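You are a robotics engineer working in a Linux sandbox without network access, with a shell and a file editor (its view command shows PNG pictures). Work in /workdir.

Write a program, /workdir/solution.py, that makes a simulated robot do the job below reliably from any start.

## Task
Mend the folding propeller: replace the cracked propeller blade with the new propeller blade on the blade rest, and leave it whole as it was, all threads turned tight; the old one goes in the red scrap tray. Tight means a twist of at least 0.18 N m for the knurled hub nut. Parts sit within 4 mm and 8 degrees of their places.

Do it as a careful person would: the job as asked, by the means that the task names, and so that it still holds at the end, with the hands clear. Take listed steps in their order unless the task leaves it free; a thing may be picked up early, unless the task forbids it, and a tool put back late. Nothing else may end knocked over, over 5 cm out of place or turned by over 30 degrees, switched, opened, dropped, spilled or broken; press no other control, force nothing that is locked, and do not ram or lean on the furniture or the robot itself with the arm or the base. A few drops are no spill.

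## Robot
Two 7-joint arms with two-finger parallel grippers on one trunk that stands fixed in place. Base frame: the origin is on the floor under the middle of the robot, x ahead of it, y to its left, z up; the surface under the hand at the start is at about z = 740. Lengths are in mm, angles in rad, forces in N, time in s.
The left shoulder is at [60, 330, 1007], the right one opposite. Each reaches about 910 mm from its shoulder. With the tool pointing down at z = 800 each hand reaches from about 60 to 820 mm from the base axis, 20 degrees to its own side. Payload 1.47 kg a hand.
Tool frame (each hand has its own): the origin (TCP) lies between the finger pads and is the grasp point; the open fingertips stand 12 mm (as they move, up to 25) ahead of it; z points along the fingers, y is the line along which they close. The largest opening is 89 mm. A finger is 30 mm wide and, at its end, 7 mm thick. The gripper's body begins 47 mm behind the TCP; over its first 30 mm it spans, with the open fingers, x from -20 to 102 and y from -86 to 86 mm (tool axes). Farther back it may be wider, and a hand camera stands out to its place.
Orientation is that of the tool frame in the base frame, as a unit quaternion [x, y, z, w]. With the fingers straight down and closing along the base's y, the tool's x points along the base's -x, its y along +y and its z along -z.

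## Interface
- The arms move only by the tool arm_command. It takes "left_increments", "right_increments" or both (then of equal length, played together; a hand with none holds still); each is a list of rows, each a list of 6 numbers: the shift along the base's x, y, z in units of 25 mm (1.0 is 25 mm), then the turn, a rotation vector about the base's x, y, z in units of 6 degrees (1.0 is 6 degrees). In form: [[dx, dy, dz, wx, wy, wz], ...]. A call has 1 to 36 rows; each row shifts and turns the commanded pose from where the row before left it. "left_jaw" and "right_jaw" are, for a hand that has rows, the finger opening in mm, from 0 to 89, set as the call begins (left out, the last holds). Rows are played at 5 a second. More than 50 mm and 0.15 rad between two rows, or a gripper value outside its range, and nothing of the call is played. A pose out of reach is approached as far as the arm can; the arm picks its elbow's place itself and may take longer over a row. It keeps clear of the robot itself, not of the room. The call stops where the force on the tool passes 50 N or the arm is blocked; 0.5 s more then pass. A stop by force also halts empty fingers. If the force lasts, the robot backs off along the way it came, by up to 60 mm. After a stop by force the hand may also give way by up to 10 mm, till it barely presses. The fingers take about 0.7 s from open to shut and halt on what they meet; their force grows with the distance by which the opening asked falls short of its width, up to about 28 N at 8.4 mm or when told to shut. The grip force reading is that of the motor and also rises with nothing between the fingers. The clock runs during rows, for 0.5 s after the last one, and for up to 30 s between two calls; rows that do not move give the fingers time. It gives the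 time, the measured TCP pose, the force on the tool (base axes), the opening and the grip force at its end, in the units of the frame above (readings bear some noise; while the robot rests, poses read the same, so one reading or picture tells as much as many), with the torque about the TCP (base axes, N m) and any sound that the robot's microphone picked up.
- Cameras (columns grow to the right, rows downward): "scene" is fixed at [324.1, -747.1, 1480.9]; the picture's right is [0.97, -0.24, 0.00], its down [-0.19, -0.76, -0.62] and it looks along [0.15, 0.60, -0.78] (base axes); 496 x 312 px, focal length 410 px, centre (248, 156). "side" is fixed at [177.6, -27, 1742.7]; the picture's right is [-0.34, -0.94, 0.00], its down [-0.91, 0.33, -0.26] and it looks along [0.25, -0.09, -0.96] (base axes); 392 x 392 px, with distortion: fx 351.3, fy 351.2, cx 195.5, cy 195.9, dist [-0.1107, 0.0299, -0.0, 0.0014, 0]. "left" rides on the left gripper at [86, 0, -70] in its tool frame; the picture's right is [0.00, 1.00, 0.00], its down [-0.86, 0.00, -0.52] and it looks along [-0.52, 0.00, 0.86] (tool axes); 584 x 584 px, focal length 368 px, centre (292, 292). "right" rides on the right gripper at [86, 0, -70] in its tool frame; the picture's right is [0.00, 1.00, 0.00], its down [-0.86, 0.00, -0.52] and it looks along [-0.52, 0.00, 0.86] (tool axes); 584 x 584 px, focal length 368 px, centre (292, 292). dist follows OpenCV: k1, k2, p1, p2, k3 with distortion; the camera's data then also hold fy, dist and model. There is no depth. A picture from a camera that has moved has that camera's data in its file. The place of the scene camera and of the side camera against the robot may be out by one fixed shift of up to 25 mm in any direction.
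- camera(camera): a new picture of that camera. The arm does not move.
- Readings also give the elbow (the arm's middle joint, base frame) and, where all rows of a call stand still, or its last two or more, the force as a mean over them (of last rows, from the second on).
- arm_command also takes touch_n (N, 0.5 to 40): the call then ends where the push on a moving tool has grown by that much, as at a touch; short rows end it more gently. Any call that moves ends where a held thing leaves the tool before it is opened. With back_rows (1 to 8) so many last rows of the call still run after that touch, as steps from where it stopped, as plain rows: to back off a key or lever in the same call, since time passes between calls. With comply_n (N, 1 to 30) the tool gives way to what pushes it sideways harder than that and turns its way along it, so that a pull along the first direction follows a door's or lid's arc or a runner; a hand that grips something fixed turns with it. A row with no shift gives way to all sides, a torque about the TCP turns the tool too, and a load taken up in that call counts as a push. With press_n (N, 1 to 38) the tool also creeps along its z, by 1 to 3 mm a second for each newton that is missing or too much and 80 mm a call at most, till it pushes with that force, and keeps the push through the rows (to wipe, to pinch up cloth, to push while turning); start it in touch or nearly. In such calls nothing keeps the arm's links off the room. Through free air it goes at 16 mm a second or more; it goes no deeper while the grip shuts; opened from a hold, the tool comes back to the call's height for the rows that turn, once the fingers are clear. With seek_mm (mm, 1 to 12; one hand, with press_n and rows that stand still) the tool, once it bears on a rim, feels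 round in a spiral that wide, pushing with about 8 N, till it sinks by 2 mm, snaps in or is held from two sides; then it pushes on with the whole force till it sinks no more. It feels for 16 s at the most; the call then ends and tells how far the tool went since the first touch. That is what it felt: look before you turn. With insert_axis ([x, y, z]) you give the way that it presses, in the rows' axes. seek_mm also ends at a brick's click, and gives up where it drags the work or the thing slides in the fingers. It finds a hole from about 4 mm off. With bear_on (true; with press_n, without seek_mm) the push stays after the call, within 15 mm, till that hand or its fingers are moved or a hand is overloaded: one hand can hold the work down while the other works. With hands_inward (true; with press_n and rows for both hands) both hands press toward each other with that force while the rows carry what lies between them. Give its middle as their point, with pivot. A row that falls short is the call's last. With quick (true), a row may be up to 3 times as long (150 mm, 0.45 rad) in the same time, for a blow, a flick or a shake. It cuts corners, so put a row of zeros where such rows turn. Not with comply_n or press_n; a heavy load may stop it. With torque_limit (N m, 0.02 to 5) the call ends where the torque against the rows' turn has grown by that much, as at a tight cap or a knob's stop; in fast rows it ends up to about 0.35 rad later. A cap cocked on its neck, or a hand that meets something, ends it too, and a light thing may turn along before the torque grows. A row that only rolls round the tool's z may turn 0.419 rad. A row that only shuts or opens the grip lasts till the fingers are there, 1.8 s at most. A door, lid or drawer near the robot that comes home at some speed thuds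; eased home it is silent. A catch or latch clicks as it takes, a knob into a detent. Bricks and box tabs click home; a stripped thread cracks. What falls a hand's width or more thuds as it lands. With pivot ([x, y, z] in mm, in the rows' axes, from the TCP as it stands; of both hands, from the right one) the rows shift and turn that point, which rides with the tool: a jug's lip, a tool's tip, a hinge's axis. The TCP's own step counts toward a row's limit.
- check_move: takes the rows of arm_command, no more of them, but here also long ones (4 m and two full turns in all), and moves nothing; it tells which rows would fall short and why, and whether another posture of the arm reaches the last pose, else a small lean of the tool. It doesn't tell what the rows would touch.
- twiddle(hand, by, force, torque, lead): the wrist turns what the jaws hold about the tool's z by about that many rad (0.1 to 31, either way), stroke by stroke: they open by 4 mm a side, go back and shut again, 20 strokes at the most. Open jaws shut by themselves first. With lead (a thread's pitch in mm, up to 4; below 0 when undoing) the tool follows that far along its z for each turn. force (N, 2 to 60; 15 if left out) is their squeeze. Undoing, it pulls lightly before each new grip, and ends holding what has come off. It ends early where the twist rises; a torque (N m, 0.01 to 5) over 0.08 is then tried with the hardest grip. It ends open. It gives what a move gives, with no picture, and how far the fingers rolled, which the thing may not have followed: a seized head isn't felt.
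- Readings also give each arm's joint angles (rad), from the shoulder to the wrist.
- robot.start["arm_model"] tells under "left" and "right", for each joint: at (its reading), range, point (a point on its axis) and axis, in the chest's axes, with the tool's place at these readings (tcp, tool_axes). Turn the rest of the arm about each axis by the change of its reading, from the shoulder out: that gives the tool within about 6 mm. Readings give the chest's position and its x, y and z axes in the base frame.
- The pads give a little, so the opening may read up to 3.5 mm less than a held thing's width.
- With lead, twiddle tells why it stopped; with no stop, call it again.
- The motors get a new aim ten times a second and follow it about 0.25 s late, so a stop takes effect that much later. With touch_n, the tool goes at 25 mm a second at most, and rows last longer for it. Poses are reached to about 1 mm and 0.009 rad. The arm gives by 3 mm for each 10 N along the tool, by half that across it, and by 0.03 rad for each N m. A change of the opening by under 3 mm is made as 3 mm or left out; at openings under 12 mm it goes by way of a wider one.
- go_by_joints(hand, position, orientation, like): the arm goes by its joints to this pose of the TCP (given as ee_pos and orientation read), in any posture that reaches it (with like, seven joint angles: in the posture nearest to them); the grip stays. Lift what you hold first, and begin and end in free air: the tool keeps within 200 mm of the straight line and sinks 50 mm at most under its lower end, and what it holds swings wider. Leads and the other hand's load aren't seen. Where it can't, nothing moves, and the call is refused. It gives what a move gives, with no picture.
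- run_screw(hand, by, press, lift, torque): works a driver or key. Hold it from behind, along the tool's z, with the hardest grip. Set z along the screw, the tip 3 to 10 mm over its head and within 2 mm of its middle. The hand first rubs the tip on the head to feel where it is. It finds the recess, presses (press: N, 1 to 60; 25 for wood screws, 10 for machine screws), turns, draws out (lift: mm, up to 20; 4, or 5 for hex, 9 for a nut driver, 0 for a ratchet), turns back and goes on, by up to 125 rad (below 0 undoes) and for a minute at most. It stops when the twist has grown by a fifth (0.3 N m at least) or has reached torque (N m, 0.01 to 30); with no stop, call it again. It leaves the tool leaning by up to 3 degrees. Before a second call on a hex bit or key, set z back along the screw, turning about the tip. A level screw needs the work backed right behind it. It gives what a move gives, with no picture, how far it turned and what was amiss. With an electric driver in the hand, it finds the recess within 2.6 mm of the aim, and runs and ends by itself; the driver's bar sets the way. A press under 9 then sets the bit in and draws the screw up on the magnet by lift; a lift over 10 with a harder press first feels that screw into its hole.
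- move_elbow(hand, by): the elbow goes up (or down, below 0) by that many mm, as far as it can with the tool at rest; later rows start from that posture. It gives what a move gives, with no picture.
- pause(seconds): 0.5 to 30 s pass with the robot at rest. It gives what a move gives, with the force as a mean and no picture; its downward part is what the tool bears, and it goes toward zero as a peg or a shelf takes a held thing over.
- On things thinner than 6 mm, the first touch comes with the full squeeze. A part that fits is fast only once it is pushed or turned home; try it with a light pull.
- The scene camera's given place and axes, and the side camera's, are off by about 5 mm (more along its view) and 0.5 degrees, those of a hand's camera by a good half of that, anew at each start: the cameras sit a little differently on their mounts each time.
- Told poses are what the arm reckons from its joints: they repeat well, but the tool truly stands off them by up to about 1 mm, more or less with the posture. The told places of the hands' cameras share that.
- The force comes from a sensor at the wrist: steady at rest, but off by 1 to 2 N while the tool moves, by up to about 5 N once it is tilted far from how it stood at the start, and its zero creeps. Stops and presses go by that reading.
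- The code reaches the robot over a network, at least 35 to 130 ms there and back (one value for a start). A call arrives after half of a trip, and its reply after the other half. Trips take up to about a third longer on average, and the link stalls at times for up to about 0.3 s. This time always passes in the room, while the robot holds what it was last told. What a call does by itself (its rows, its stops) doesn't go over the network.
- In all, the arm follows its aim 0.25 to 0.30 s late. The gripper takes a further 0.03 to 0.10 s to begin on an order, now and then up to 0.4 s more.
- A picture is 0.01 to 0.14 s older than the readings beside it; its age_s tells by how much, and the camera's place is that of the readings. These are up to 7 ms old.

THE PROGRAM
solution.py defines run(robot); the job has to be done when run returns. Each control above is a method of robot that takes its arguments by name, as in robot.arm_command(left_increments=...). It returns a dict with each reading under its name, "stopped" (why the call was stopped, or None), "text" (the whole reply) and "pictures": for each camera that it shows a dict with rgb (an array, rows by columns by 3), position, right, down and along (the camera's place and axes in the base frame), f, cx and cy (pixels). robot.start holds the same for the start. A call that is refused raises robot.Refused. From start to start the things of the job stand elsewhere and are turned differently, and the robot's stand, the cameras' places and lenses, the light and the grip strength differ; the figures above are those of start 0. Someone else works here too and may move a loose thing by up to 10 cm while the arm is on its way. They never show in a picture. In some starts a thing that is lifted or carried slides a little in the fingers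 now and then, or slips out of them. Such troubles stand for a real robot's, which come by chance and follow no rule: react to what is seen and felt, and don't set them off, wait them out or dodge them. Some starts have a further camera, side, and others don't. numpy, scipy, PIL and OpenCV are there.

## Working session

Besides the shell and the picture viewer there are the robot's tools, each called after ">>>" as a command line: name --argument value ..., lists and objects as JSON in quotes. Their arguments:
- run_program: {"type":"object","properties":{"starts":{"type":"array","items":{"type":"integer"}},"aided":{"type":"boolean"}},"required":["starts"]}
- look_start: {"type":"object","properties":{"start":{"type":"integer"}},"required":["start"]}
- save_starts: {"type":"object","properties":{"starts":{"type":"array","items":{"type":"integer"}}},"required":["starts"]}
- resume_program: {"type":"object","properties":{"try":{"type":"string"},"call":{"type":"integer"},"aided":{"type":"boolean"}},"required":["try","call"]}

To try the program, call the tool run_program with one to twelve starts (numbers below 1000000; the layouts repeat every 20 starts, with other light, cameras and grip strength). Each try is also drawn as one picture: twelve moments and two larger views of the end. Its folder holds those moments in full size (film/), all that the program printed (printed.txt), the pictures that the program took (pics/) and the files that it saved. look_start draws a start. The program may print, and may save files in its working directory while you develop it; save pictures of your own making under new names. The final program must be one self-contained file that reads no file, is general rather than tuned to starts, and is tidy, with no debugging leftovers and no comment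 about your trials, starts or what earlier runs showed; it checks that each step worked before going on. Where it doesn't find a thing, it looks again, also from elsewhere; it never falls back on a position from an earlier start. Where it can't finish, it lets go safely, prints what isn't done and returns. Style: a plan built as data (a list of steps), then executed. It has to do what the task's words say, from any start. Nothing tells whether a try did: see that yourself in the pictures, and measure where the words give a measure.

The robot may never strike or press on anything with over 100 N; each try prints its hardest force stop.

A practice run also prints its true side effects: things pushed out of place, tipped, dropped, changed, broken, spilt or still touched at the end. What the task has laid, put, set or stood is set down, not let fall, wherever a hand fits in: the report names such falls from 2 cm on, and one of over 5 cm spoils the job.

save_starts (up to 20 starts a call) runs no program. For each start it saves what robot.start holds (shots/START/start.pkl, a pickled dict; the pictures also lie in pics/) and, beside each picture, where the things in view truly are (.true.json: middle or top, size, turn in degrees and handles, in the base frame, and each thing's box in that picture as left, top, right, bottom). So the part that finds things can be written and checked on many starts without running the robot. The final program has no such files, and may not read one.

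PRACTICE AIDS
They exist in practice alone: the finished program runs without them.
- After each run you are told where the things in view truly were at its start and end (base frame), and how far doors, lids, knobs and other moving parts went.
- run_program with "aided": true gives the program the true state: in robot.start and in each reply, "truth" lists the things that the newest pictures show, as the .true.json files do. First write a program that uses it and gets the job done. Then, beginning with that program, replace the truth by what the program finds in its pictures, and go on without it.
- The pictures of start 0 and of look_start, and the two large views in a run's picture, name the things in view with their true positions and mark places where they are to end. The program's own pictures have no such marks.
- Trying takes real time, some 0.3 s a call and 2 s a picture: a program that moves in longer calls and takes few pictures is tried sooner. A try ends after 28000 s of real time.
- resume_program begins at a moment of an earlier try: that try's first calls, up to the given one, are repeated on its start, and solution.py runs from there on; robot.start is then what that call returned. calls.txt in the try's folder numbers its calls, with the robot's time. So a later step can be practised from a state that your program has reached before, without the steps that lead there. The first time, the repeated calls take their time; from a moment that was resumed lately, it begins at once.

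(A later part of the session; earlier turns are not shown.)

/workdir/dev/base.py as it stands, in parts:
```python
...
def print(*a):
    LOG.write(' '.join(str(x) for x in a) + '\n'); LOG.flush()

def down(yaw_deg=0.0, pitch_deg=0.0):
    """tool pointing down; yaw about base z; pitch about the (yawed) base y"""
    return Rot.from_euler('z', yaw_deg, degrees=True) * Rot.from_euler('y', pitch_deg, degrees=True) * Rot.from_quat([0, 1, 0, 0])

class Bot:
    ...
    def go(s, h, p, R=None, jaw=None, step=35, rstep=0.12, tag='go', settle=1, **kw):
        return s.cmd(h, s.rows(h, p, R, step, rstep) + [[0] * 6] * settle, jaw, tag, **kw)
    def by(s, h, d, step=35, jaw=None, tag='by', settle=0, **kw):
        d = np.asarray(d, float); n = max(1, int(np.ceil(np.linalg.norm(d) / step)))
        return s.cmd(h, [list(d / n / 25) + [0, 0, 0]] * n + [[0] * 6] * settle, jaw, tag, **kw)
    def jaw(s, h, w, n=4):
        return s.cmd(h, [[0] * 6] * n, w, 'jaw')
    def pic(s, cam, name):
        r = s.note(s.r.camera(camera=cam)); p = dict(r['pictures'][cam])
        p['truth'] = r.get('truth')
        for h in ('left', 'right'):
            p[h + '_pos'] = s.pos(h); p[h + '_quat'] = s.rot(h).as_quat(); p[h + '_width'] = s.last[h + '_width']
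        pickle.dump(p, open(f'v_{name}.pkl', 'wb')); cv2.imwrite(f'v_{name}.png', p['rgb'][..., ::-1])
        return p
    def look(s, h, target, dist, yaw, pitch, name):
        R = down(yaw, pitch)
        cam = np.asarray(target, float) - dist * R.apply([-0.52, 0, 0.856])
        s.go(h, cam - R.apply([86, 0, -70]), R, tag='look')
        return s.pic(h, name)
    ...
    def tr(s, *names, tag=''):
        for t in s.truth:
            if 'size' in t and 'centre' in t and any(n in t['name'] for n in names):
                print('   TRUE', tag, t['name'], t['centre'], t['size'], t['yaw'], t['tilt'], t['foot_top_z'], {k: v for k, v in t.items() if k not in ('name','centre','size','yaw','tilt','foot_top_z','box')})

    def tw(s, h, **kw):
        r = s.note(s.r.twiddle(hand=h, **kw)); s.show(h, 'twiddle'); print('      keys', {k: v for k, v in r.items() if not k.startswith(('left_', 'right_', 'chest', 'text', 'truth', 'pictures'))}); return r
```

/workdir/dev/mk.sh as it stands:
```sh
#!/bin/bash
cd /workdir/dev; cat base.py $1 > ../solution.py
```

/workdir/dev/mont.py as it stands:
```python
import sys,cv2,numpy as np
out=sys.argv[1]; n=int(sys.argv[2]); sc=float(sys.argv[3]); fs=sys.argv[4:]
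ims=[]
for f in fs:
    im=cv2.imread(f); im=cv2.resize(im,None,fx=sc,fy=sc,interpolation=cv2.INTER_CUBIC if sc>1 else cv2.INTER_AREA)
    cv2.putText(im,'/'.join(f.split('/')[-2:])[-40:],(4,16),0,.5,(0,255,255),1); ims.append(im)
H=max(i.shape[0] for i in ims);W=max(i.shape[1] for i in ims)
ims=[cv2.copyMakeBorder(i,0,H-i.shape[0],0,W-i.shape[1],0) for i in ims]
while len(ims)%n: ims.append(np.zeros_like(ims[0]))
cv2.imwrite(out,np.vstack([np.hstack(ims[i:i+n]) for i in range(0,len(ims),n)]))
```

```bash
cd /workdir/runs/004_start0; cut -c1-420 log.txt | grep -v -e stand -e clamp; python3 /workdir/dev/mont.py /tmp/a.png 4 0.6 $(ls v_b*.png)
```

```text
go             t=41.3 p=[456.2, -118.2, 899.6] ypr=[-82.1  -0.    0.2] F=[-0.5, 0.1, 0.0] T=[-0.01, -0.08, -0.01] w=44.7 g=0.1 stop=None
go             t=42.9 p=[456.2, -118.4, 850.9] ypr=[-82.2  -0.1  -0.1] F=[-0.3, 0.0, -0.1] T=[0.0, -0.04, 0.0] w=44.7 g=0.0 stop=None
twiddle        t=76.3 p=[456.4, -118.2, 852.0] ypr=[-82.5  -0.2  -0.3] F=[-0.1, 0.0, 0.0] T=[0.0, -0.01, 0.0] w=38.7 g=0.0 stop=None
       fingers rolled: -6.283 | strokes: 3
      keys {'stopped': None, 't': 76.3, 'fingers rolled': -6.283, 'strokes': 3}
   TRUE  knurled hub nut [456.0, -118.0, 832.0] [26.0, 26.0, 15.0] -83.0 0 [825.0, 840.0] {}
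twiddle        t=109.7 p=[456.2, -119.1, 853.1] ypr=[-82.3  -0.6  -0.2] F=[-0.1, 0.1, -0.2] T=[-0.02, -0.02, 0.01] w=38.7 g=0.1 stop=None
       fingers rolled: -6.283 | strokes: 3
      keys {'stopped': None, 't': 109.7, 'fingers rolled': -6.283, 'strokes': 3}
   TRUE  knurled hub nut [456.0, -118.0, 833.0] [26.0, 26.0, 15.0] -83.0 0 [826.0, 841.0] {}
twiddle        t=143.2 p=[455.9, -117.8, 854.0] ypr=[-82.5  -0.6   0.4] F=[0.0, 0.1, 0.0] T=[-0.01, 0.01, 0.01] w=38.7 g=0.0 stop=None
       fingers rolled: -6.283 | strokes: 3
      keys {'stopped': None, 't': 143.2, 'fingers rolled': -6.283, 'strokes': 3}
   TRUE  knurled hub nut [456.0, -118.0, 834.0] [26.0, 26.0, 15.0] -83.0 0 [827.0, 842.0] {}
twiddle        t=176.7 p=[455.7, -118.0, 855.6] ypr=[-82.6  -0.6   0.9] F=[-0.2, -0.1, 0.0] T=[0.01, -0.03, 0.01] w=38.7 g=0.1 stop=None
       fingers rolled: -6.283 | strokes: 4
      keys {'stopped': None, 't': 176.7, 'fingers rolled': -6.283, 'strokes': 4}
   TRUE  knurled hub nut [456.0, -118.0, 835.0] [26.0, 26.0, 15.0] -84.0 0 [828.0, 843.0] {}
twiddle        t=210.7 p=[455.7, -118.1, 857.8] ypr=[-83.   -1.1   1.4] F=[-0.3, 0.3, -0.3] T=[-0.04, -0.03, 0.01] w=38.7 g=0.1 stop=None
       fingers rolled: -6.283 | strokes: 4
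      keys {'stopped': None, 't': 210.7, 'fingers rolled': -6.283, 'strokes': 4}
   TRUE  knurled hub nut [456.0, -118.0, 836.0] [26.0, 26.0, 15.0] -85.0 0 [829.0, 844.0] {}
twiddle        t=244.8 p=[455.3, -117.4, 858.0] ypr=[-82.5  -0.9   2. ] F=[-0.2, 0.3, -0.3] T=[-0.04, -0.03, 0.01] w=38.7 g=0.1 stop=None
       fingers rolled: -6.283 | strokes: 4
      keys {'stopped': None, 't': 244.8, 'fingers rolled': -6.283, 'strokes': 4}
   TRUE  knurled hub nut [456.0, -118.0, 837.0] [26.0, 26.0, 15.0] -86.0 0 [830.0, 845.0] {}
```

View /tmp/a.png

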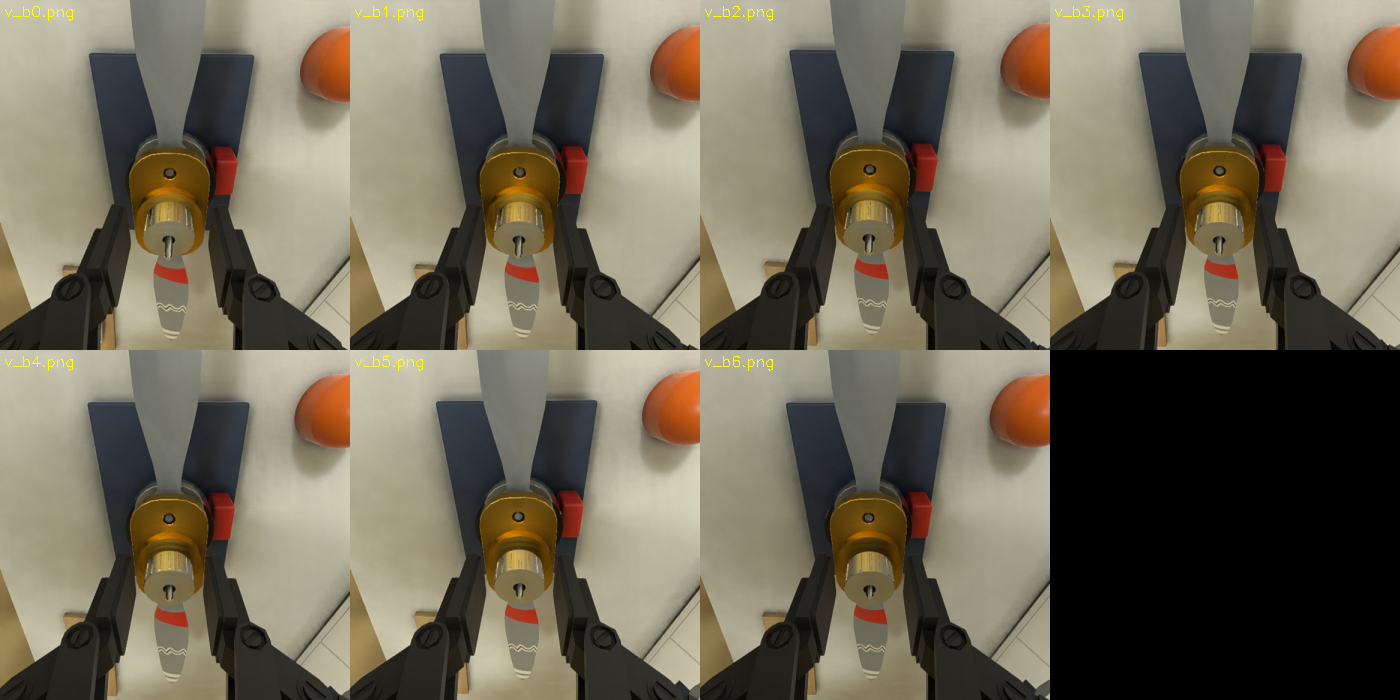

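```bash
cd /workdir/dev; cat > e4.py <<'E'
def run(robot):
    b = Bot(robot); h = 'right'
    R = down(-82)
    b.go(h, [456, -118, 857], R, step=15)
    for i in range(6):
        r = b.tw(h, by=-6.28, force=25, lead=-1.0, torque=0.6)
        b.pic(h, f'c{i+1}'); b.tr('nut')
        if b.last['right_width'] < 27: break
    b.by(h, [0, 0, 40], step=5)
    b.pic(h, 'c9'); b.tr('nut')
E
./mk.sh e4.py
```

```text
(no output)
```

>>> resume_program --try "004_start0" --call 45 --aided true

```text
start 0: the program ran to its end; ended at 268 s after 5 calls; force stops 0; side effects: fp nut is still touched; picture: runs/005_start0/film.png
truly, at the start (base frame, mm): motor stand middle [456.0, -118.0, 795.0], turned -82.0 degrees; propeller blade middle [375.0, -393.0, 753.0], turned -88.0 degrees; propeller blade middle [441.0, -12.0, 804.0], turned 98.0 degrees; blade clamp middle [456.0, -118.0, 817.0], turned -82.0 degrees; spinner cap middle [456.0, -118.0, 842.0], turned -82.0 degrees; cracked propeller blade middle [470.0, -224.0, 804.0], turned -82.0 degrees; red scrap tray top [395.0, 152.0, 744.0], turned -78.0 degrees; red scrap tray middle [395.0, 152.0, 755.0], turned -78.0 degrees; blade rest middle [375.0, -398.0, 751.0], turned -88.0 degrees
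truly, at the end (base frame, mm): motor stand middle [456.0, -118.0, 795.0], turned -82.0 degrees; propeller blade middle [375.0, -393.0, 753.0], turned -88.0 degrees; propeller blade middle [441.0, -12.0, 804.0], turned 98.0 degrees; blade clamp middle [456.0, -118.0, 817.0], turned -82.0 degrees; knurled hub nut middle [456.0, -118.0, 883.0], turned -176.0 degrees; spinner cap middle [560.0, -29.0, 763.0], turned -82.0 degrees; cracked propeller blade middle [470.0, -224.0, 804.0], turned -82.0 degrees; red scrap tray top [395.0, 152.0, 744.0], turned -78.0 degrees; red scrap tray middle [395.0, 152.0, 755.0], turned -78.0 degrees; blade rest middle [375.0, -398.0, 751.0], turned -88.0 degrees; leaflet middle [780.0, -247.0, 873.0], turned -90.0 degrees
```

```bash
cd /workdir/runs/005_start0; cut -c1-420 log.txt; tail -3 calls.txt;  python3 /workdir/dev/mont.py /tmp/a.png 4 0.8 $(ls v_c*.png | tail -2)
```

```text
go             t=246.0 p=[455.4, -118.2, 857.0] ypr=[-82.   -0.1  -0.1] F=[-0.1, 0.3, -0.1] T=[-0.05, 0.0, 0.01] w=39.3 g=0.1 stop=None
twiddle        t=264.9 p=[455.6, -118.7, 862.6] ypr=[ 8.  -0.1 -0. ] F=[0.0, 0.0, -0.1] T=[0.0, 0.01, 0.01] w=26.0 g=28.0 stop=it has come off its thread and is still held
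       fingers rolled: -4.712 | strokes: 3 | stopped: it has come off its thread and is still held
      keys {'stopped': 'it has come off its thread and is still held', 't': 264.9, 'fingers rolled': -4.712, 'strokes': 3}
   TRUE  knurled hub nut [456.0, -119.0, 843.0] [26.0, 26.0, 15.0] -176.0 0 [835.0, 850.0] {}
by             t=267.4 p=[456.3, -118.5, 902.5] ypr=[ 8.  -0.1 -0. ] F=[0.0, -0.2, -0.2] T=[0.03, 0.01, 0.01] w=26.0 g=27.0 stop=None
   TRUE  knurled hub nut [456.0, -118.0, 883.0] [26.0, 26.0, 15.0] -176.0 0 [875.0, 890.0] {}
48 265.0 s camera
49 267.4 s arm_command
50 267.5 s camera
```

```bash
cd /workdir/dev; python3 - <<'E'
import pickle,numpy as np
from scipy.spatial.transform import Rotation as Rot
for s in range(20):
    d=pickle.load(open(f'../shots/{s}/start.pkl','rb'))
    o=[]
    for h in ('right','left'):
        p=d['pictures'][h]; R=Rot.from_quat(d[h+'_orientation'])
        o.append((np.round(R.inv().apply(p['position']-np.array(d[h+'_ee_pos'])),1).tolist(),np.round(R.inv().apply(p['along']),3).tolist(),p['f'],p['cx'],p.get('dist')))
    print(s,o[0],o[1][0],o[1][2], np.round(d['right_joint angles'],1))
E
cat > e5.py <<'E'
def run(robot):
    b = Bot(robot); h = 'right'
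    R = down(-82); hub = np.array([456, -118, 0.]); u = np.array([np.cos(np.radians(-82)), np.sin(np.radians(-82)), 0]); Z = np.array([0, 0, 1.])
    b.go(h, [580, -110, 900], R)
    b.go(h, [580, -110, 780], R, step=20)
    b.by(h, [0, 0, -20], step=2, touch_n=3)
    b.pic(h, 'd0')
    b.jaw(h, 45)
    b.go(h, [580, -110, 810], R); b.pic(h, 'd1'); b.tr('nut')
    b.go(h, [580, -110, 900], R); b.pic(h, 'd2')
    b.go(h, hub + 890 * Z, R, jaw=64); b.pic(h, 'd3')
    b.go(h, hub + 835.5 * Z, R, step=15)
    b.jaw(h, 0, 5); b.pic(h, 'd4')
    b.by(h, [0, 0, 10], step=2)
    b.by(h, [0, 0, 55], step=5); b.pic(h, 'd5'); b.tr('clamp', 'blade')
    b.go(h, [570, -200, 900], R)
    b.go(h, [570, -200, 775], R, step=20)
    b.by(h, [0, 0, -20], step=2, touch_n=3)
    b.jaw(h, 64)
    b.go(h, [570, -200, 810], R); b.pic(h, 'd6'); b.tr('clamp')
    b.go(h, [570, -200, 900], R)
    b.go(h, hub + 26 * u + 880 * Z, R, jaw=40); b.pic(h, 'd7')
    b.look(h, hub + 810 * Z, 150, -82, 30, 'd8')
    b.look(h, hub + 810 * Z, 170, 8, -25, 'd9')
    b.go(h, hub + 26 * u + 900 * Z, R)
E
./mk.sh e5.py
```

```text
0 ([86.9, 0.1, -69.0], [-0.517, -0.001, 0.856], 368.2, 292.0, None) [86.3, -0.1, -70.3] 368.2 [ 1.3 -0.7 -0.7  2.1 -0.4  1.6 -2.4]
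1 ([87.3, -0.4, -69.0], [-0.517, -0.002, 0.856], 368.2, 292.0, None) [86.2, -0.3, -70.7] 368.2 [-1.  -0.7  0.8  2.3  0.5  1.4  2.7]
2 ([87.2, -0.2, -68.5], [-0.517, -0.001, 0.856], 368.2, 292.0, None) [86.6, -0.0, -70.6] 368.2 [ 1.4 -0.5 -0.9  2.2 -0.4  1.3 -2.4]
3 ([83.0, -0.4, -64.8], [-0.517, -0.001, 0.856], 368.2, 292.0, None) [85.8, -0.0, -70.7] 368.2 [-1.1 -0.2  0.8  2.1  0.2  1.3  2.7]
4 ([86.8, 0.9, -69.0], [-0.518, -0.0, 0.856], 368.2, 292.0, None) [86.6, -0.2, -70.4] 368.2 [-1.2 -0.4  0.6  2.1  0.2  1.4  2.5]
5 ([86.6, 1.0, -68.8], [-0.518, 0.001, 0.856], 368.2, 292.0, None) [86.6, 0.1, -70.6] 368.2 [ 1.1 -0.5 -0.9  2.1 -0.4  1.4 -2.8]
6 ([86.5, -0.7, -69.1], [-0.516, 0.001, 0.856], 368.2, 292.0, None) [86.0, -0.1, -70.4] 368.2 [-1.  -0.5  0.8  2.2  0.3  1.4  2.8]
7 ([85.3, 0.1, -69.3], [-0.517, 0.002, 0.856], 368.2, 292.0, None) [86.3, 0.3, -70.3] 368.2 [-1.1 -0.7  0.8  2.3  0.5  1.4  2.6]
8 ([86.9, -0.2, -69.5], [-0.518, -0.001, 0.855], 368.2, 292.0, None) [86.3, -0.2, -70.4] 368.2 [-1.  -0.4  0.3  2.   0.1  1.5  2.4]
9 ([85.6, -0.5, -69.1], [-0.517, -0.002, 0.856], 368.2, 292.0, None) [86.3, 0.0, -70.3] 368.2 [-1.1 -0.4  0.7  2.   0.3  1.5  2.7]
10 ([85.7, -0.4, -69.1], [-0.516, 0.001, 0.857], 368.2, 292.0, None) [86.0, 0.3, -70.2] 368.2 [ 1.5 -0.9 -0.9  2.2 -0.7  1.6 -2.3]
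11 ([85.5, -0.4, -69.2], [-0.516, -0.002, 0.857], 368.2, 292.0, None) [86.1, 0.0, -70.2] 368.2 [ 1.4 -0.5 -0.8  2.1 -0.4  1.4 -2.4]
12 ([85.7, 0.2, -69.2], [-0.517, 0.001, 0.856], 368.2, 292.0, None) [86.4, 0.2, -70.7] 368.2 [-1.4 -0.4  0.8  2.2  0.3  1.3  2.5]
13 ([85.7, -0.7, -68.9], [-0.517, 0.0, 0.856], 368.2, 292.0, None) [86.1, -0.2, -70.7] 368.2 [ 1.4 -0.5 -0.8  2.  -0.4  1.5 -2.4]
14 ([85.8, 0.0, -69.1], [-0.517, -0.001, 0.856], 368.2, 292.0, None) [86.3, -0.1, -70.4] 368.2 [ 0.7 -0.1 -0.2  2.  -0.   1.2 -2.6]
15 ([85.6, -0.6, -69.2], [-0.518, 0.001, 0.855], 368.2, 292.0, None) [86.1, 0.3, -70.7] 368.2 [ 1.4 -0.6 -0.8  2.1 -0.4  1.6 -2.4]
16 ([85.6, -0.2, -69.2], [-0.518, -0.0, 0.855], 368.2, 292.0, None) [85.9, -0.1, -70.2] 368.2 [ 1.4 -0.5 -0.9  2.2 -0.4  1.3 -2.4]
17 ([85.4, 0.5, -69.0], [-0.518, 0.0, 0.856], 368.2, 292.0, None) [86.3, 0.5, -70.5] 368.2 [ 0.3  0.1  0.2  1.8 -0.   1.2 -2.6]
18 ([85.0, 0.2, -68.9], [-0.515, -0.001, 0.857], 368.2, 292.0, None) [86.0, 0.1, -70.7] 368.2 [-1.1 -0.7  0.5  2.1  0.3  1.6  2.4]
19 ([87.5, -0.4, -68.8], [-0.517, 0.001, 0.856], 368.2, 292.0, None) [86.3, -0.4, -70.7] 368.2 [ 1.4 -0.6 -0.8  2.1 -0.4  1.5 -2.4]
```

>>> resume_program --try "005_start0" --call 50 --aided true

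```text
start 0: the program ran to its end; ended at 314 s after 31 calls; force stops 0; side effects: none; picture: runs/006_start0/film.png
truly, at the start (base frame, mm): motor stand middle [456.0, -118.0, 795.0], turned -82.0 degrees; propeller blade middle [375.0, -393.0, 753.0], turned -88.0 degrees; propeller blade middle [441.0, -12.0, 804.0], turned 98.0 degrees; blade clamp middle [456.0, -118.0, 817.0], turned -82.0 degrees; spinner cap middle [456.0, -118.0, 842.0], turned -82.0 degrees; cracked propeller blade middle [470.0, -224.0, 804.0], turned -82.0 degrees; red scrap tray top [395.0, 152.0, 744.0], turned -78.0 degrees; red scrap tray middle [395.0, 152.0, 755.0], turned -78.0 degrees; blade rest middle [375.0, -398.0, 751.0], turned -88.0 degrees
truly, at the end (base frame, mm): motor stand middle [456.0, -118.0, 795.0], turned -82.0 degrees; propeller blade middle [375.0, -393.0, 753.0], turned -88.0 degrees; propeller blade middle [441.0, -13.0, 800.0], turned 98.0 degrees; blade clamp middle [570.0, -200.0, 747.0], turned -82.0 degrees; knurled hub nut middle [579.0, -109.0, 747.0], turned 94.0 degrees; spinner cap middle [560.0, -29.0, 763.0], turned -82.0 degrees; cracked propeller blade middle [469.0, -224.0, 800.0], turned -83.0 degrees; red scrap tray top [395.0, 152.0, 744.0], turned -78.0 degrees; blade rest middle [375.0, -398.0, 751.0], turned -88.0 degrees; leaflet middle [780.0, -247.0, 873.0], turned -90.0 degrees; red scrap tray middle [395.0, 152.0, 755.0], turned -78.0 degrees
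```

```bash
cd /workdir/runs/006_start0; cut -c1-200 log.txt | grep -v '^go'; tail -1 calls.txt;  python3 /workdir/dev/mont.py /tmp/a.png 3 1 $(ls v_d*.png | grep -v d2)
```

```text
by             t=275.5 p=[579.6, -109.3, 767.2] ypr=[-82.2   0.1  -0.1] F=[-0.1, 0.2, 0.3] T=[-0.02, -0.04, 0.01] w=26.0 g=28.1 stop=stopped in row 8 (right hand): the force on the tool changed by as 
       stopped in row 8 (right hand): the force on the tool changed by as much as was asked; the commanded pose now lies on the row's line, as far along as the tool got
jaw            t=277.6 p=[579.6, -109.3, 767.2] ypr=[-82.2   0.1  -0.1] F=[-0.4, 0.2, -0.1] T=[-0.02, -0.05, 0.01] w=44.7 g=0.1 stop=None
   TRUE  knurled hub nut [579.0, -109.0, 747.0] [26.0, 26.0, 15.0] 94.0 0 [740.0, 755.0] {}
jaw            t=286.4 p=[456.0, -117.9, 836.4] ypr=[-82.3  -0.2  -0. ] F=[-0.2, -0.2, 0.1] T=[0.04, -0.01, 0.01] w=43.9 g=27.7 stop=None
by             t=288.2 p=[455.8, -117.4, 846.5] ypr=[-82.3  -0.2   0.1] F=[-0.1, -0.5, -0.9] T=[0.03, -0.03, 0.0] w=43.9 g=28.3 stop=None
by             t=291.1 p=[455.6, -117.7, 901.1] ypr=[-82.3  -0.2   0.1] F=[0.1, -0.2, -1.1] T=[0.04, 0.02, 0.01] w=43.9 g=28.2 stop=None
   TRUE  propeller blade [375.0, -393.0, 753.0] [181.0, 31.0, 12.0] -88.0 3 [744.0, 761.0] {}
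   TRUE  propeller blade [441.0, -13.0, 800.0] [181.0, 31.0, 12.0] 98.0 3 [789.0, 811.0] {}
   TRUE  blade clamp [455.0, -118.0, 882.0] [72.0, 44.0, 14.0] -82.0 0 [875.0, 889.0] {}
   TRUE  cracked propeller blade [470.0, -224.0, 800.0] [181.0, 31.0, 12.0] -82.0 3 [789.0, 811.0] {}
   TRUE  blade rest [375.0, -398.0, 751.0] [220.0, 60.0, 23.0] -88.0 0 [740.0, 763.0] {}
by             t=297.4 p=[571.0, -200.2, 766.7] ypr=[-81.7   0.1  -0.2] F=[-0.4, -0.2, 0.1] T=[-0.01, -0.07, 0.01] w=43.9 g=28.1 stop=stopped in row 7 (right hand): the force on the tool changed by as
       stopped in row 7 (right hand): the force on the tool changed by as much as was asked; the commanded pose now lies on the row's line, as far along as the tool got
jaw            t=299.1 p=[570.1, -200.1, 766.7] ypr=[-81.7   0.1  -0.2] F=[-0.2, -0.1, 0.0] T=[0.01, -0.03, 0.0] w=64.0 g=0.1 stop=None
   TRUE  blade clamp [570.0, -200.0, 747.0] [72.0, 44.0, 14.0] -82.0 0 [740.0, 754.0] {}
look           t=305.6 p=[460.5, -153.4, 856.6] ypr=[-82.   30.2  -0.1] F=[0.1, -1.0, 0.5] T=[0.09, 0.0, 0.0] w=40.0 g=0.1 stop=None
look           t=309.6 p=[421.1, -122.7, 877.5] ypr=[  7.9 -25.1   0. ] F=[-0.9, 0.6, 0.1] T=[-0.08, -0.11, -0.04] w=40.0 g=0.1 stop=None
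81 313.5 s arm_command
```

View /tmp/a.png

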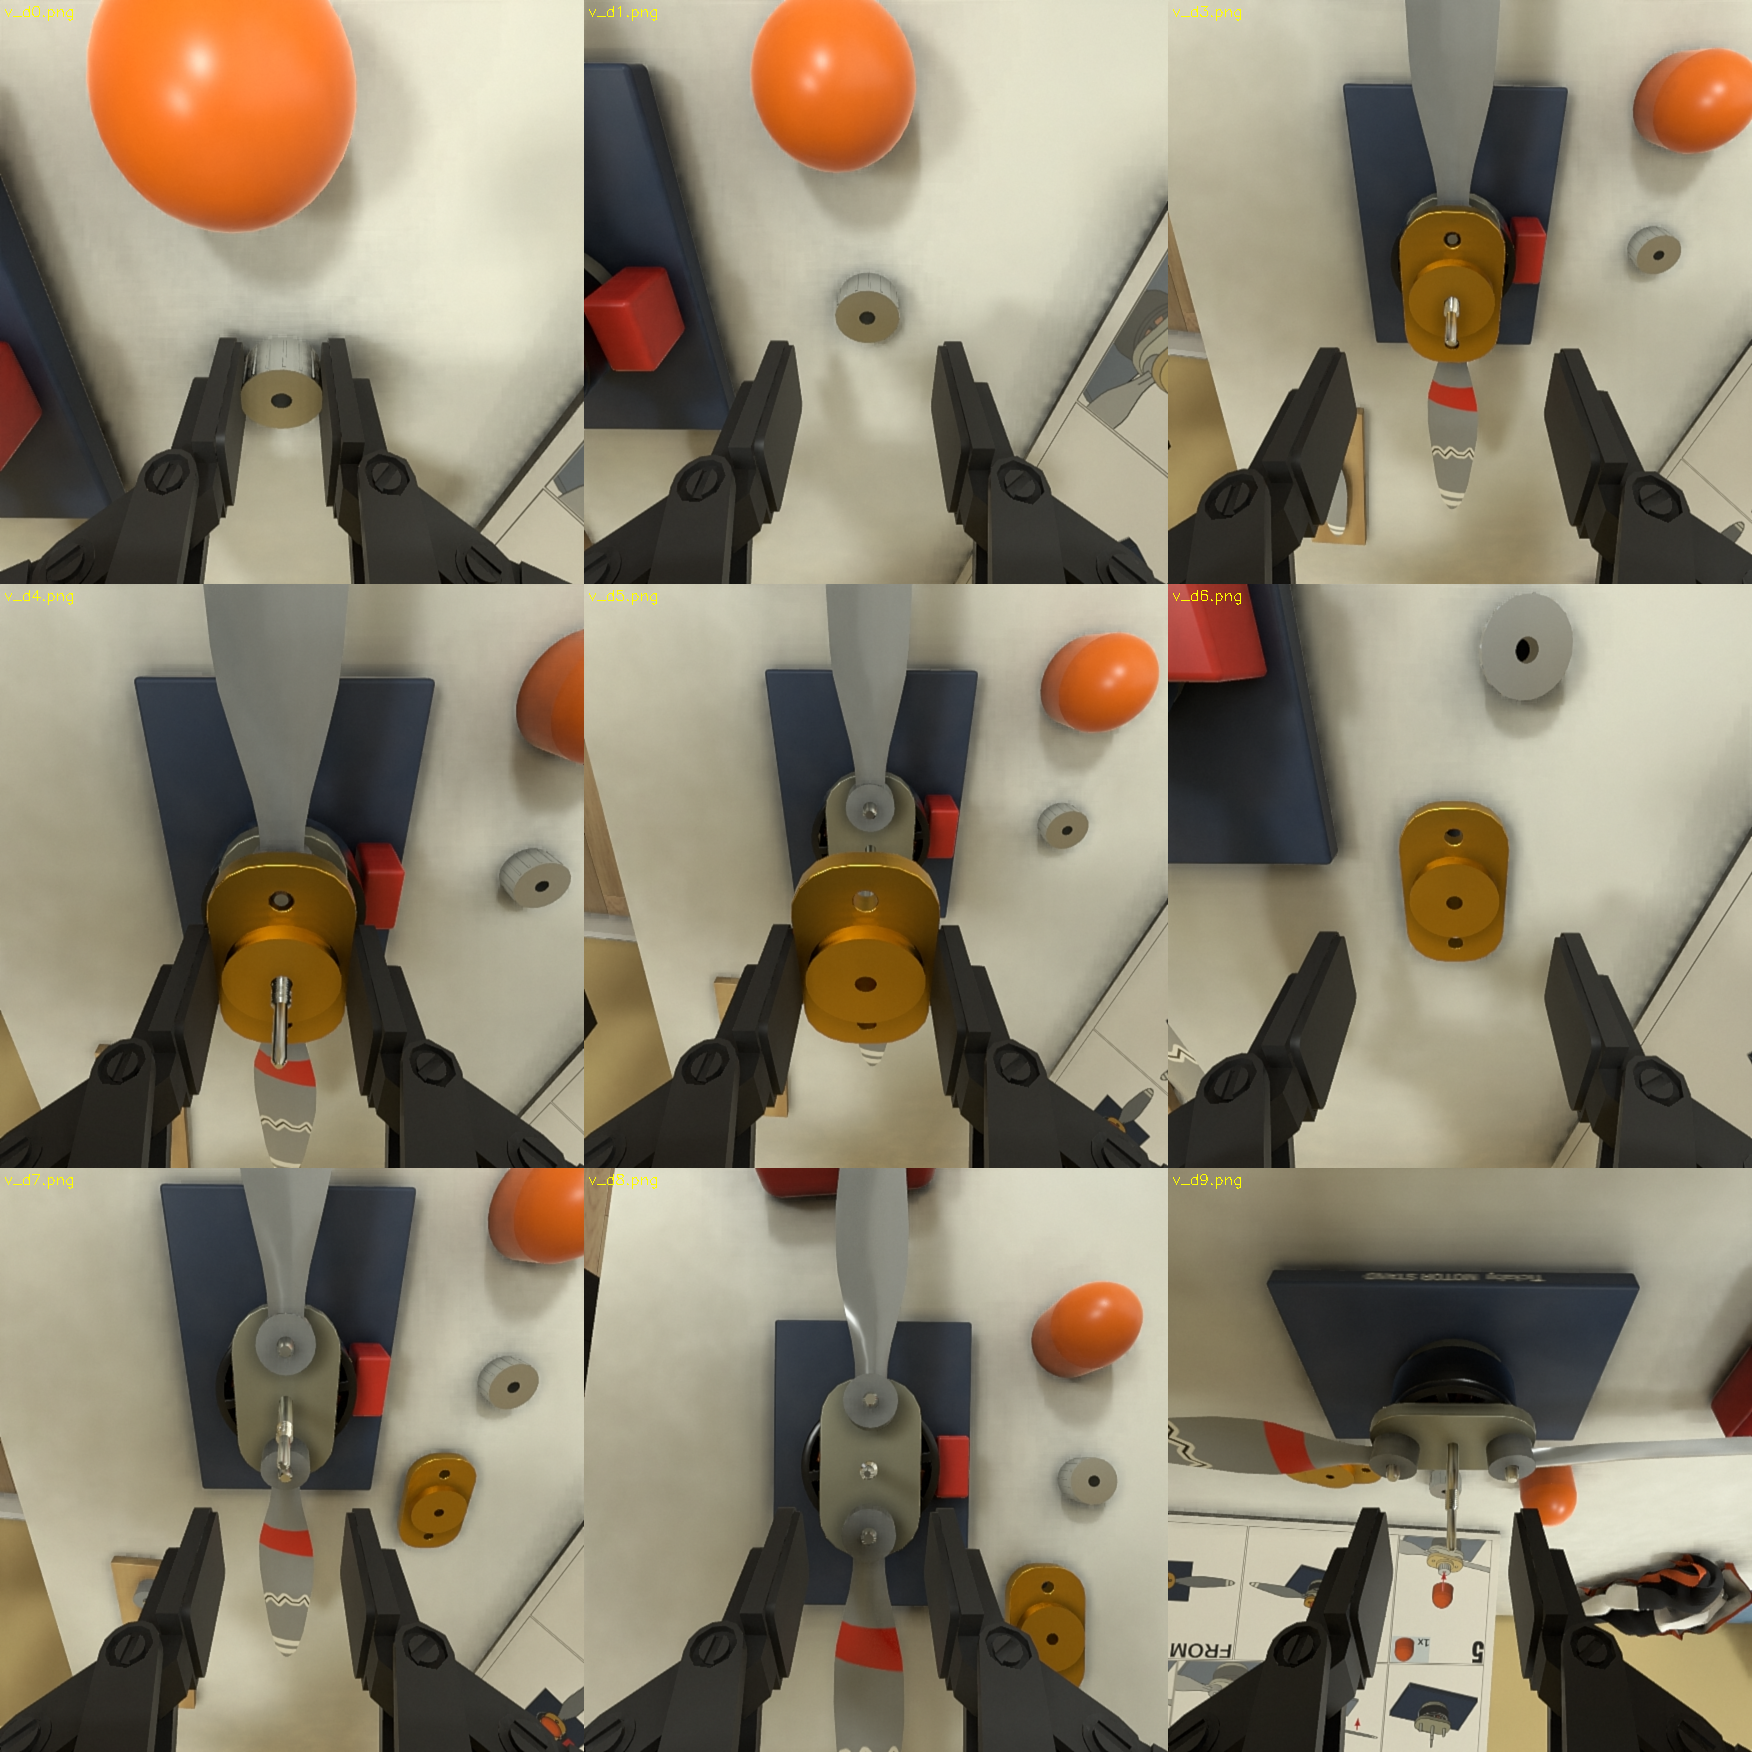

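```bash
cd /workdir/dev; cat > e6.py <<'E'
def U(a): return np.array([np.cos(np.radians(a)), np.sin(np.radians(a)), 0])
Z = np.array([0, 0, 1.])
def run(robot):
    b = Bot(robot); h = 'right'
    R = down(-82); hub = np.array([456, -118, 0.]); u = U(-82)
    pin = hub + 26.5 * u
    b.go(h, pin + 825 * Z, R, jaw=40, step=15); b.go(h, pin + 825 * Z, R)
    b.jaw(h, 0, 5); b.pic(h, 'e0')
    for i in range(3): b.by(h, [0, 0, 7], step=2)
    b.by(h, [0, 0, 70], step=10); b.pic(h, 'e1'); b.tr('crack')
    tray = np.array([395, 152, 0.]); e = tray - 100 * U(-78) * 0.9 - 15 * U(12)
    b.go(h, e + 915 * Z, down(-78))
    b.pic(h, 'e2')
    b.go(h, e + 795 * Z, down(-78), step=20)
    b.by(h, [0, 0, -30], step=2, touch_n=3); b.pic(h, 'e3'); b.tr('crack')
    b.jaw(h, 34)
    b.by(h, [0, 0, 150], step=20); b.pic(h, 'e4'); b.tr('crack')
    e = np.array([375, -393, 0.]) - 80 * U(-88); R2 = down(-88)
    b.go(h, e + 915 * Z, R2, jaw=45)
    b.go(h, e + 830 * Z, R2); b.pic(h, 'e5')
    b.go(h, e + 775.5 * Z, R2, step=15)
    b.jaw(h, 0, 5); b.pic(h, 'e6')
    for i in range(3): b.by(h, [0, 0, 7], step=2)
    b.by(h, [0, 0, 100], step=20); b.pic(h, 'e7'); b.tr('propeller')
    b.go(h, pin + 895 * Z, R)
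    b.go(h, pin + 852 * Z, R, step=15); b.go(h, pin + 850 * Z, R); b.pic(h, 'e8'); b.tr('propeller')
E
./mk.sh e6.py
```

```text
(no output)
```

>>> resume_program --try "006_start0" --call 81 --aided true

```text
start 0: the program ran to its end; ended at 359 s after 32 calls; force stops 0; side effects: fp blade a is still touched; picture: runs/007_start0/film.png
truly, at the start (base frame, mm): motor stand middle [456.0, -118.0, 795.0], turned -82.0 degrees; propeller blade middle [375.0, -393.0, 753.0], turned -88.0 degrees; propeller blade middle [441.0, -12.0, 804.0], turned 98.0 degrees; blade clamp middle [456.0, -118.0, 817.0], turned -82.0 degrees; spinner cap middle [456.0, -118.0, 842.0], turned -82.0 degrees; cracked propeller blade middle [470.0, -224.0, 804.0], turned -82.0 degrees; red scrap tray top [395.0, 152.0, 744.0], turned -78.0 degrees; red scrap tray middle [395.0, 152.0, 755.0], turned -78.0 degrees; blade rest middle [375.0, -398.0, 751.0], turned -88.0 degrees
truly, at the end (base frame, mm): motor stand middle [456.0, -118.0, 795.0], turned -82.0 degrees; propeller blade middle [471.0, -224.0, 828.0], turned -81.0 degrees; propeller blade middle [441.0, -13.0, 800.0], turned 98.0 degrees; blade clamp middle [570.0, -200.0, 747.0], turned -82.0 degrees; knurled hub nut middle [579.0, -109.0, 747.0], turned 94.0 degrees; spinner cap middle [560.0, -29.0, 763.0], turned -82.0 degrees; cracked propeller blade middle [400.0, 104.0, 762.0], turned -98.0 degrees; red scrap tray top [395.0, 152.0, 744.0], turned -78.0 degrees; blade rest middle [375.0, -398.0, 751.0], turned -88.0 degrees; red scrap tray middle [395.0, 152.0, 755.0], turned -78.0 degrees; leaflet middle [780.0, -247.0, 873.0], turned -90.0 degrees
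```

```bash
cd /workdir/runs/007_start0; cut -c1-170 log.txt | grep -v '^    *stopped'; tail -1 calls.txt;  python3 /workdir/dev/mont.py /tmp/a.png 3 1 $(ls v_e*.png)
```

```text
go             t=315.6 p=[460.3, -144.5, 824.2] ypr=[-82.1   0.2   0. ] F=[-0.3, 0.0, 0.2] T=[-0.01, -0.04, 0.01] w=40.0 g=0.1 stop=None
go             t=316.6 p=[459.2, -143.7, 825.5] ypr=[-82.   -0.1   0.1] F=[-0.4, 0.1, 0.2] T=[-0.02, -0.06, 0.01] w=40.0 g=0.1 stop=None
jaw            t=318.5 p=[459.3, -143.7, 825.5] ypr=[-82.   -0.1   0.1] F=[0.0, 0.0, 0.2] T=[0.0, -0.06, 0.01] w=22.1 g=27.8 stop=None
by             t=320.2 p=[459.1, -143.6, 832.0] ypr=[-82.   -0.1   0.1] F=[-0.1, -0.2, -0.2] T=[0.03, -0.02, 0.01] w=22.1 g=28.3 stop=None
by             t=321.6 p=[459.3, -143.9, 839.7] ypr=[-82.   -0.1   0.1] F=[-0.3, -0.2, -0.1] T=[0.04, -0.04, 0.01] w=22.1 g=28.0 stop=None
by             t=323.1 p=[458.9, -144.0, 846.9] ypr=[-82.   -0.1   0.1] F=[-0.2, 0.1, -0.1] T=[-0.01, -0.02, 0.01] w=22.1 g=27.7 stop=None
by             t=325.1 p=[459.5, -144.3, 916.9] ypr=[-82.   -0.1   0.1] F=[-0.1, 0.3, -0.1] T=[-0.04, -0.02, 0.01] w=22.1 g=27.9 stop=None
   TRUE  cracked propeller blade [470.0, -224.0, 892.0] [181.0, 31.0, 12.0] -82.0 3 [881.0, 902.0] {}
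go             t=329.0 p=[376.1, 176.5, 914.1] ypr=[-78.6  -0.2  -0. ] F=[-0.4, -0.2, -0.1] T=[0.03, -0.06, 0.01] w=22.1 g=27.5 stop=None
       right hand out of reach, approached as far as the arm can: row 11 (row 11: the arm would meet the other arm; short by 30.0 mm and 0.0 rad)
go             t=330.8 p=[376.2, 176.6, 914.2] ypr=[-78.6  -0.2  -0. ] F=[-0.4, -0.3, -0.1] T=[0.05, -0.05, 0.01] w=22.1 g=27.3 stop=None
       right hand out of reach, approached as far as the arm can: row 1 (row 1: the arm would meet the other arm; short by 19.0 mm and 0.0 rad)
by             t=334.5 p=[376.9, 177.1, 884.7] ypr=[-78.6  -0.2  -0. ] F=[-0.3, 0.0, 0.1] T=[0.0, -0.03, 0.02] w=22.1 g=28.1 stop=None
   TRUE  cracked propeller blade [392.0, 98.0, 859.0] [181.0, 31.0, 12.0] -79.0 3 [849.0, 870.0] {}
jaw            t=336.3 p=[377.0, 177.1, 884.8] ypr=[-78.6  -0.2  -0. ] F=[-0.2, 0.0, 0.3] T=[-0.01, -0.02, 0.01] w=34.1 g=0.1 stop=None
       heard: thud
by             t=339.0 p=[376.3, 164.7, 997.1] ypr=[-79.2  -8.9  -2.3] F=[-3.1, -6.8, -6.1] T=[0.11, -0.21, 0.48] w=34.1 g=0.0 stop=stopped in row 8 (right hand): the arm
       stops so far: 1 | stopped in row 8 (right hand): the arm was blocked (hand on the other arm); the commanded pose is now the measured one
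   TRUE  cracked propeller blade [400.0, 104.0, 762.0] [181.0, 31.0, 12.0] -98.0 8 [743.0, 780.0] {}
go             t=342.9 p=[370.9, -309.1, 914.5] ypr=[-87.8   1.5   0.2] F=[-0.4, 0.4, 0.1] T=[-0.06, -0.05, 0.01] w=44.7 g=0.0 stop=None
       stops so far: 1
go             t=344.3 p=[372.5, -312.3, 830.3] ypr=[-87.7   0.2   0.1] F=[-0.2, 0.3, 0.2] T=[-0.05, -0.02, 0.01] w=44.7 g=0.1 stop=None
       stops so far: 1
go             t=346.1 p=[372.0, -313.1, 775.4] ypr=[-88.4  -0.3  -0.2] F=[-0.4, 0.1, 0.1] T=[-0.02, -0.05, 0.01] w=44.7 g=0.1 stop=None
       stops so far: 1
jaw            t=348.2 p=[372.0, -313.2, 775.5] ypr=[-88.4  -0.3  -0.2] F=[-0.3, 0.1, 0.1] T=[-0.01, -0.02, 0.01] w=22.1 g=27.4 stop=None
       stops so far: 1
by             t=349.8 p=[372.3, -313.3, 783.3] ypr=[-88.4  -0.3  -0.2] F=[-0.3, 0.0, -0.1] T=[0.01, -0.04, 0.01] w=22.1 g=27.9 stop=None
       stops so far: 1
by             t=351.2 p=[372.0, -313.3, 789.9] ypr=[-88.4  -0.3  -0.2] F=[-0.3, 0.1, -0.1] T=[-0.01, -0.03, 0.01] w=22.1 g=27.9 stop=None
       stops so far: 1
by             t=352.7 p=[372.5, -313.4, 797.1] ypr=[-88.4  -0.3  -0.2] F=[-0.3, 0.1, -0.4] T=[-0.01, -0.03, 0.01] w=22.1 g=27.4 stop=None
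       stops so far: 1
by             t=354.4 p=[371.9, -314.0, 897.3] ypr=[-88.4  -0.3  -0.2] F=[-0.3, 0.2, -0.3] T=[-0.02, -0.03, 0.01] w=22.1 g=27.5 stop=None
       stops so far: 1
   TRUE  propeller blade [375.0, -393.0, 876.0] [181.0, 31.0, 12.0] -88.0 0 [869.0, 882.0] {}
   TRUE  propeller blade [441.0, -13.0, 800.0] [181.0, 31.0, 12.0] 98.0 3 [788.0, 811.0] {}
   TRUE  cracked propeller blade [400.0, 104.0, 762.0] [181.0, 31.0, 12.0] -98.0 8 [743.0, 780.0] {}
go             t=356.6 p=[459.8, -143.6, 895.4] ypr=[-81.9  -0.    0.2] F=[-0.5, 0.2, 0.1] T=[-0.02, -0.07, 0.01] w=22.1 g=27.9 stop=None
       stops so far: 1
go             t=358.1 p=[459.9, -143.8, 851.1] ypr=[-81.9  -0.    0.2] F=[-0.3, -0.1, -0.2] T=[0.02, -0.04, 0.02] w=22.1 g=28.0 stop=None
       stops so far: 1
go             t=359.1 p=[459.8, -145.1, 850.4] ypr=[-82.    0.3  -0.3] F=[-0.4, -0.1, -0.1] T=[0.02, -0.05, 0.01] w=22.1 g=28.1 stop=None
       stops so far: 1
   TRUE  propeller blade [471.0, -224.0, 828.0] [181.0, 31.0, 12.0] -81.0 1 [820.0, 835.0] {}
   TRUE  propeller blade [441.0, -13.0, 800.0] [181.0, 31.0, 12.0] 98.0 3 [788.0, 811.0] {}
   TRUE  cracked propeller blade [400.0, 104.0, 762.0] [181.0, 31.0, 12.0] -98.0 8 [743.0, 780.0] {}
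113 359.3 s camera
```

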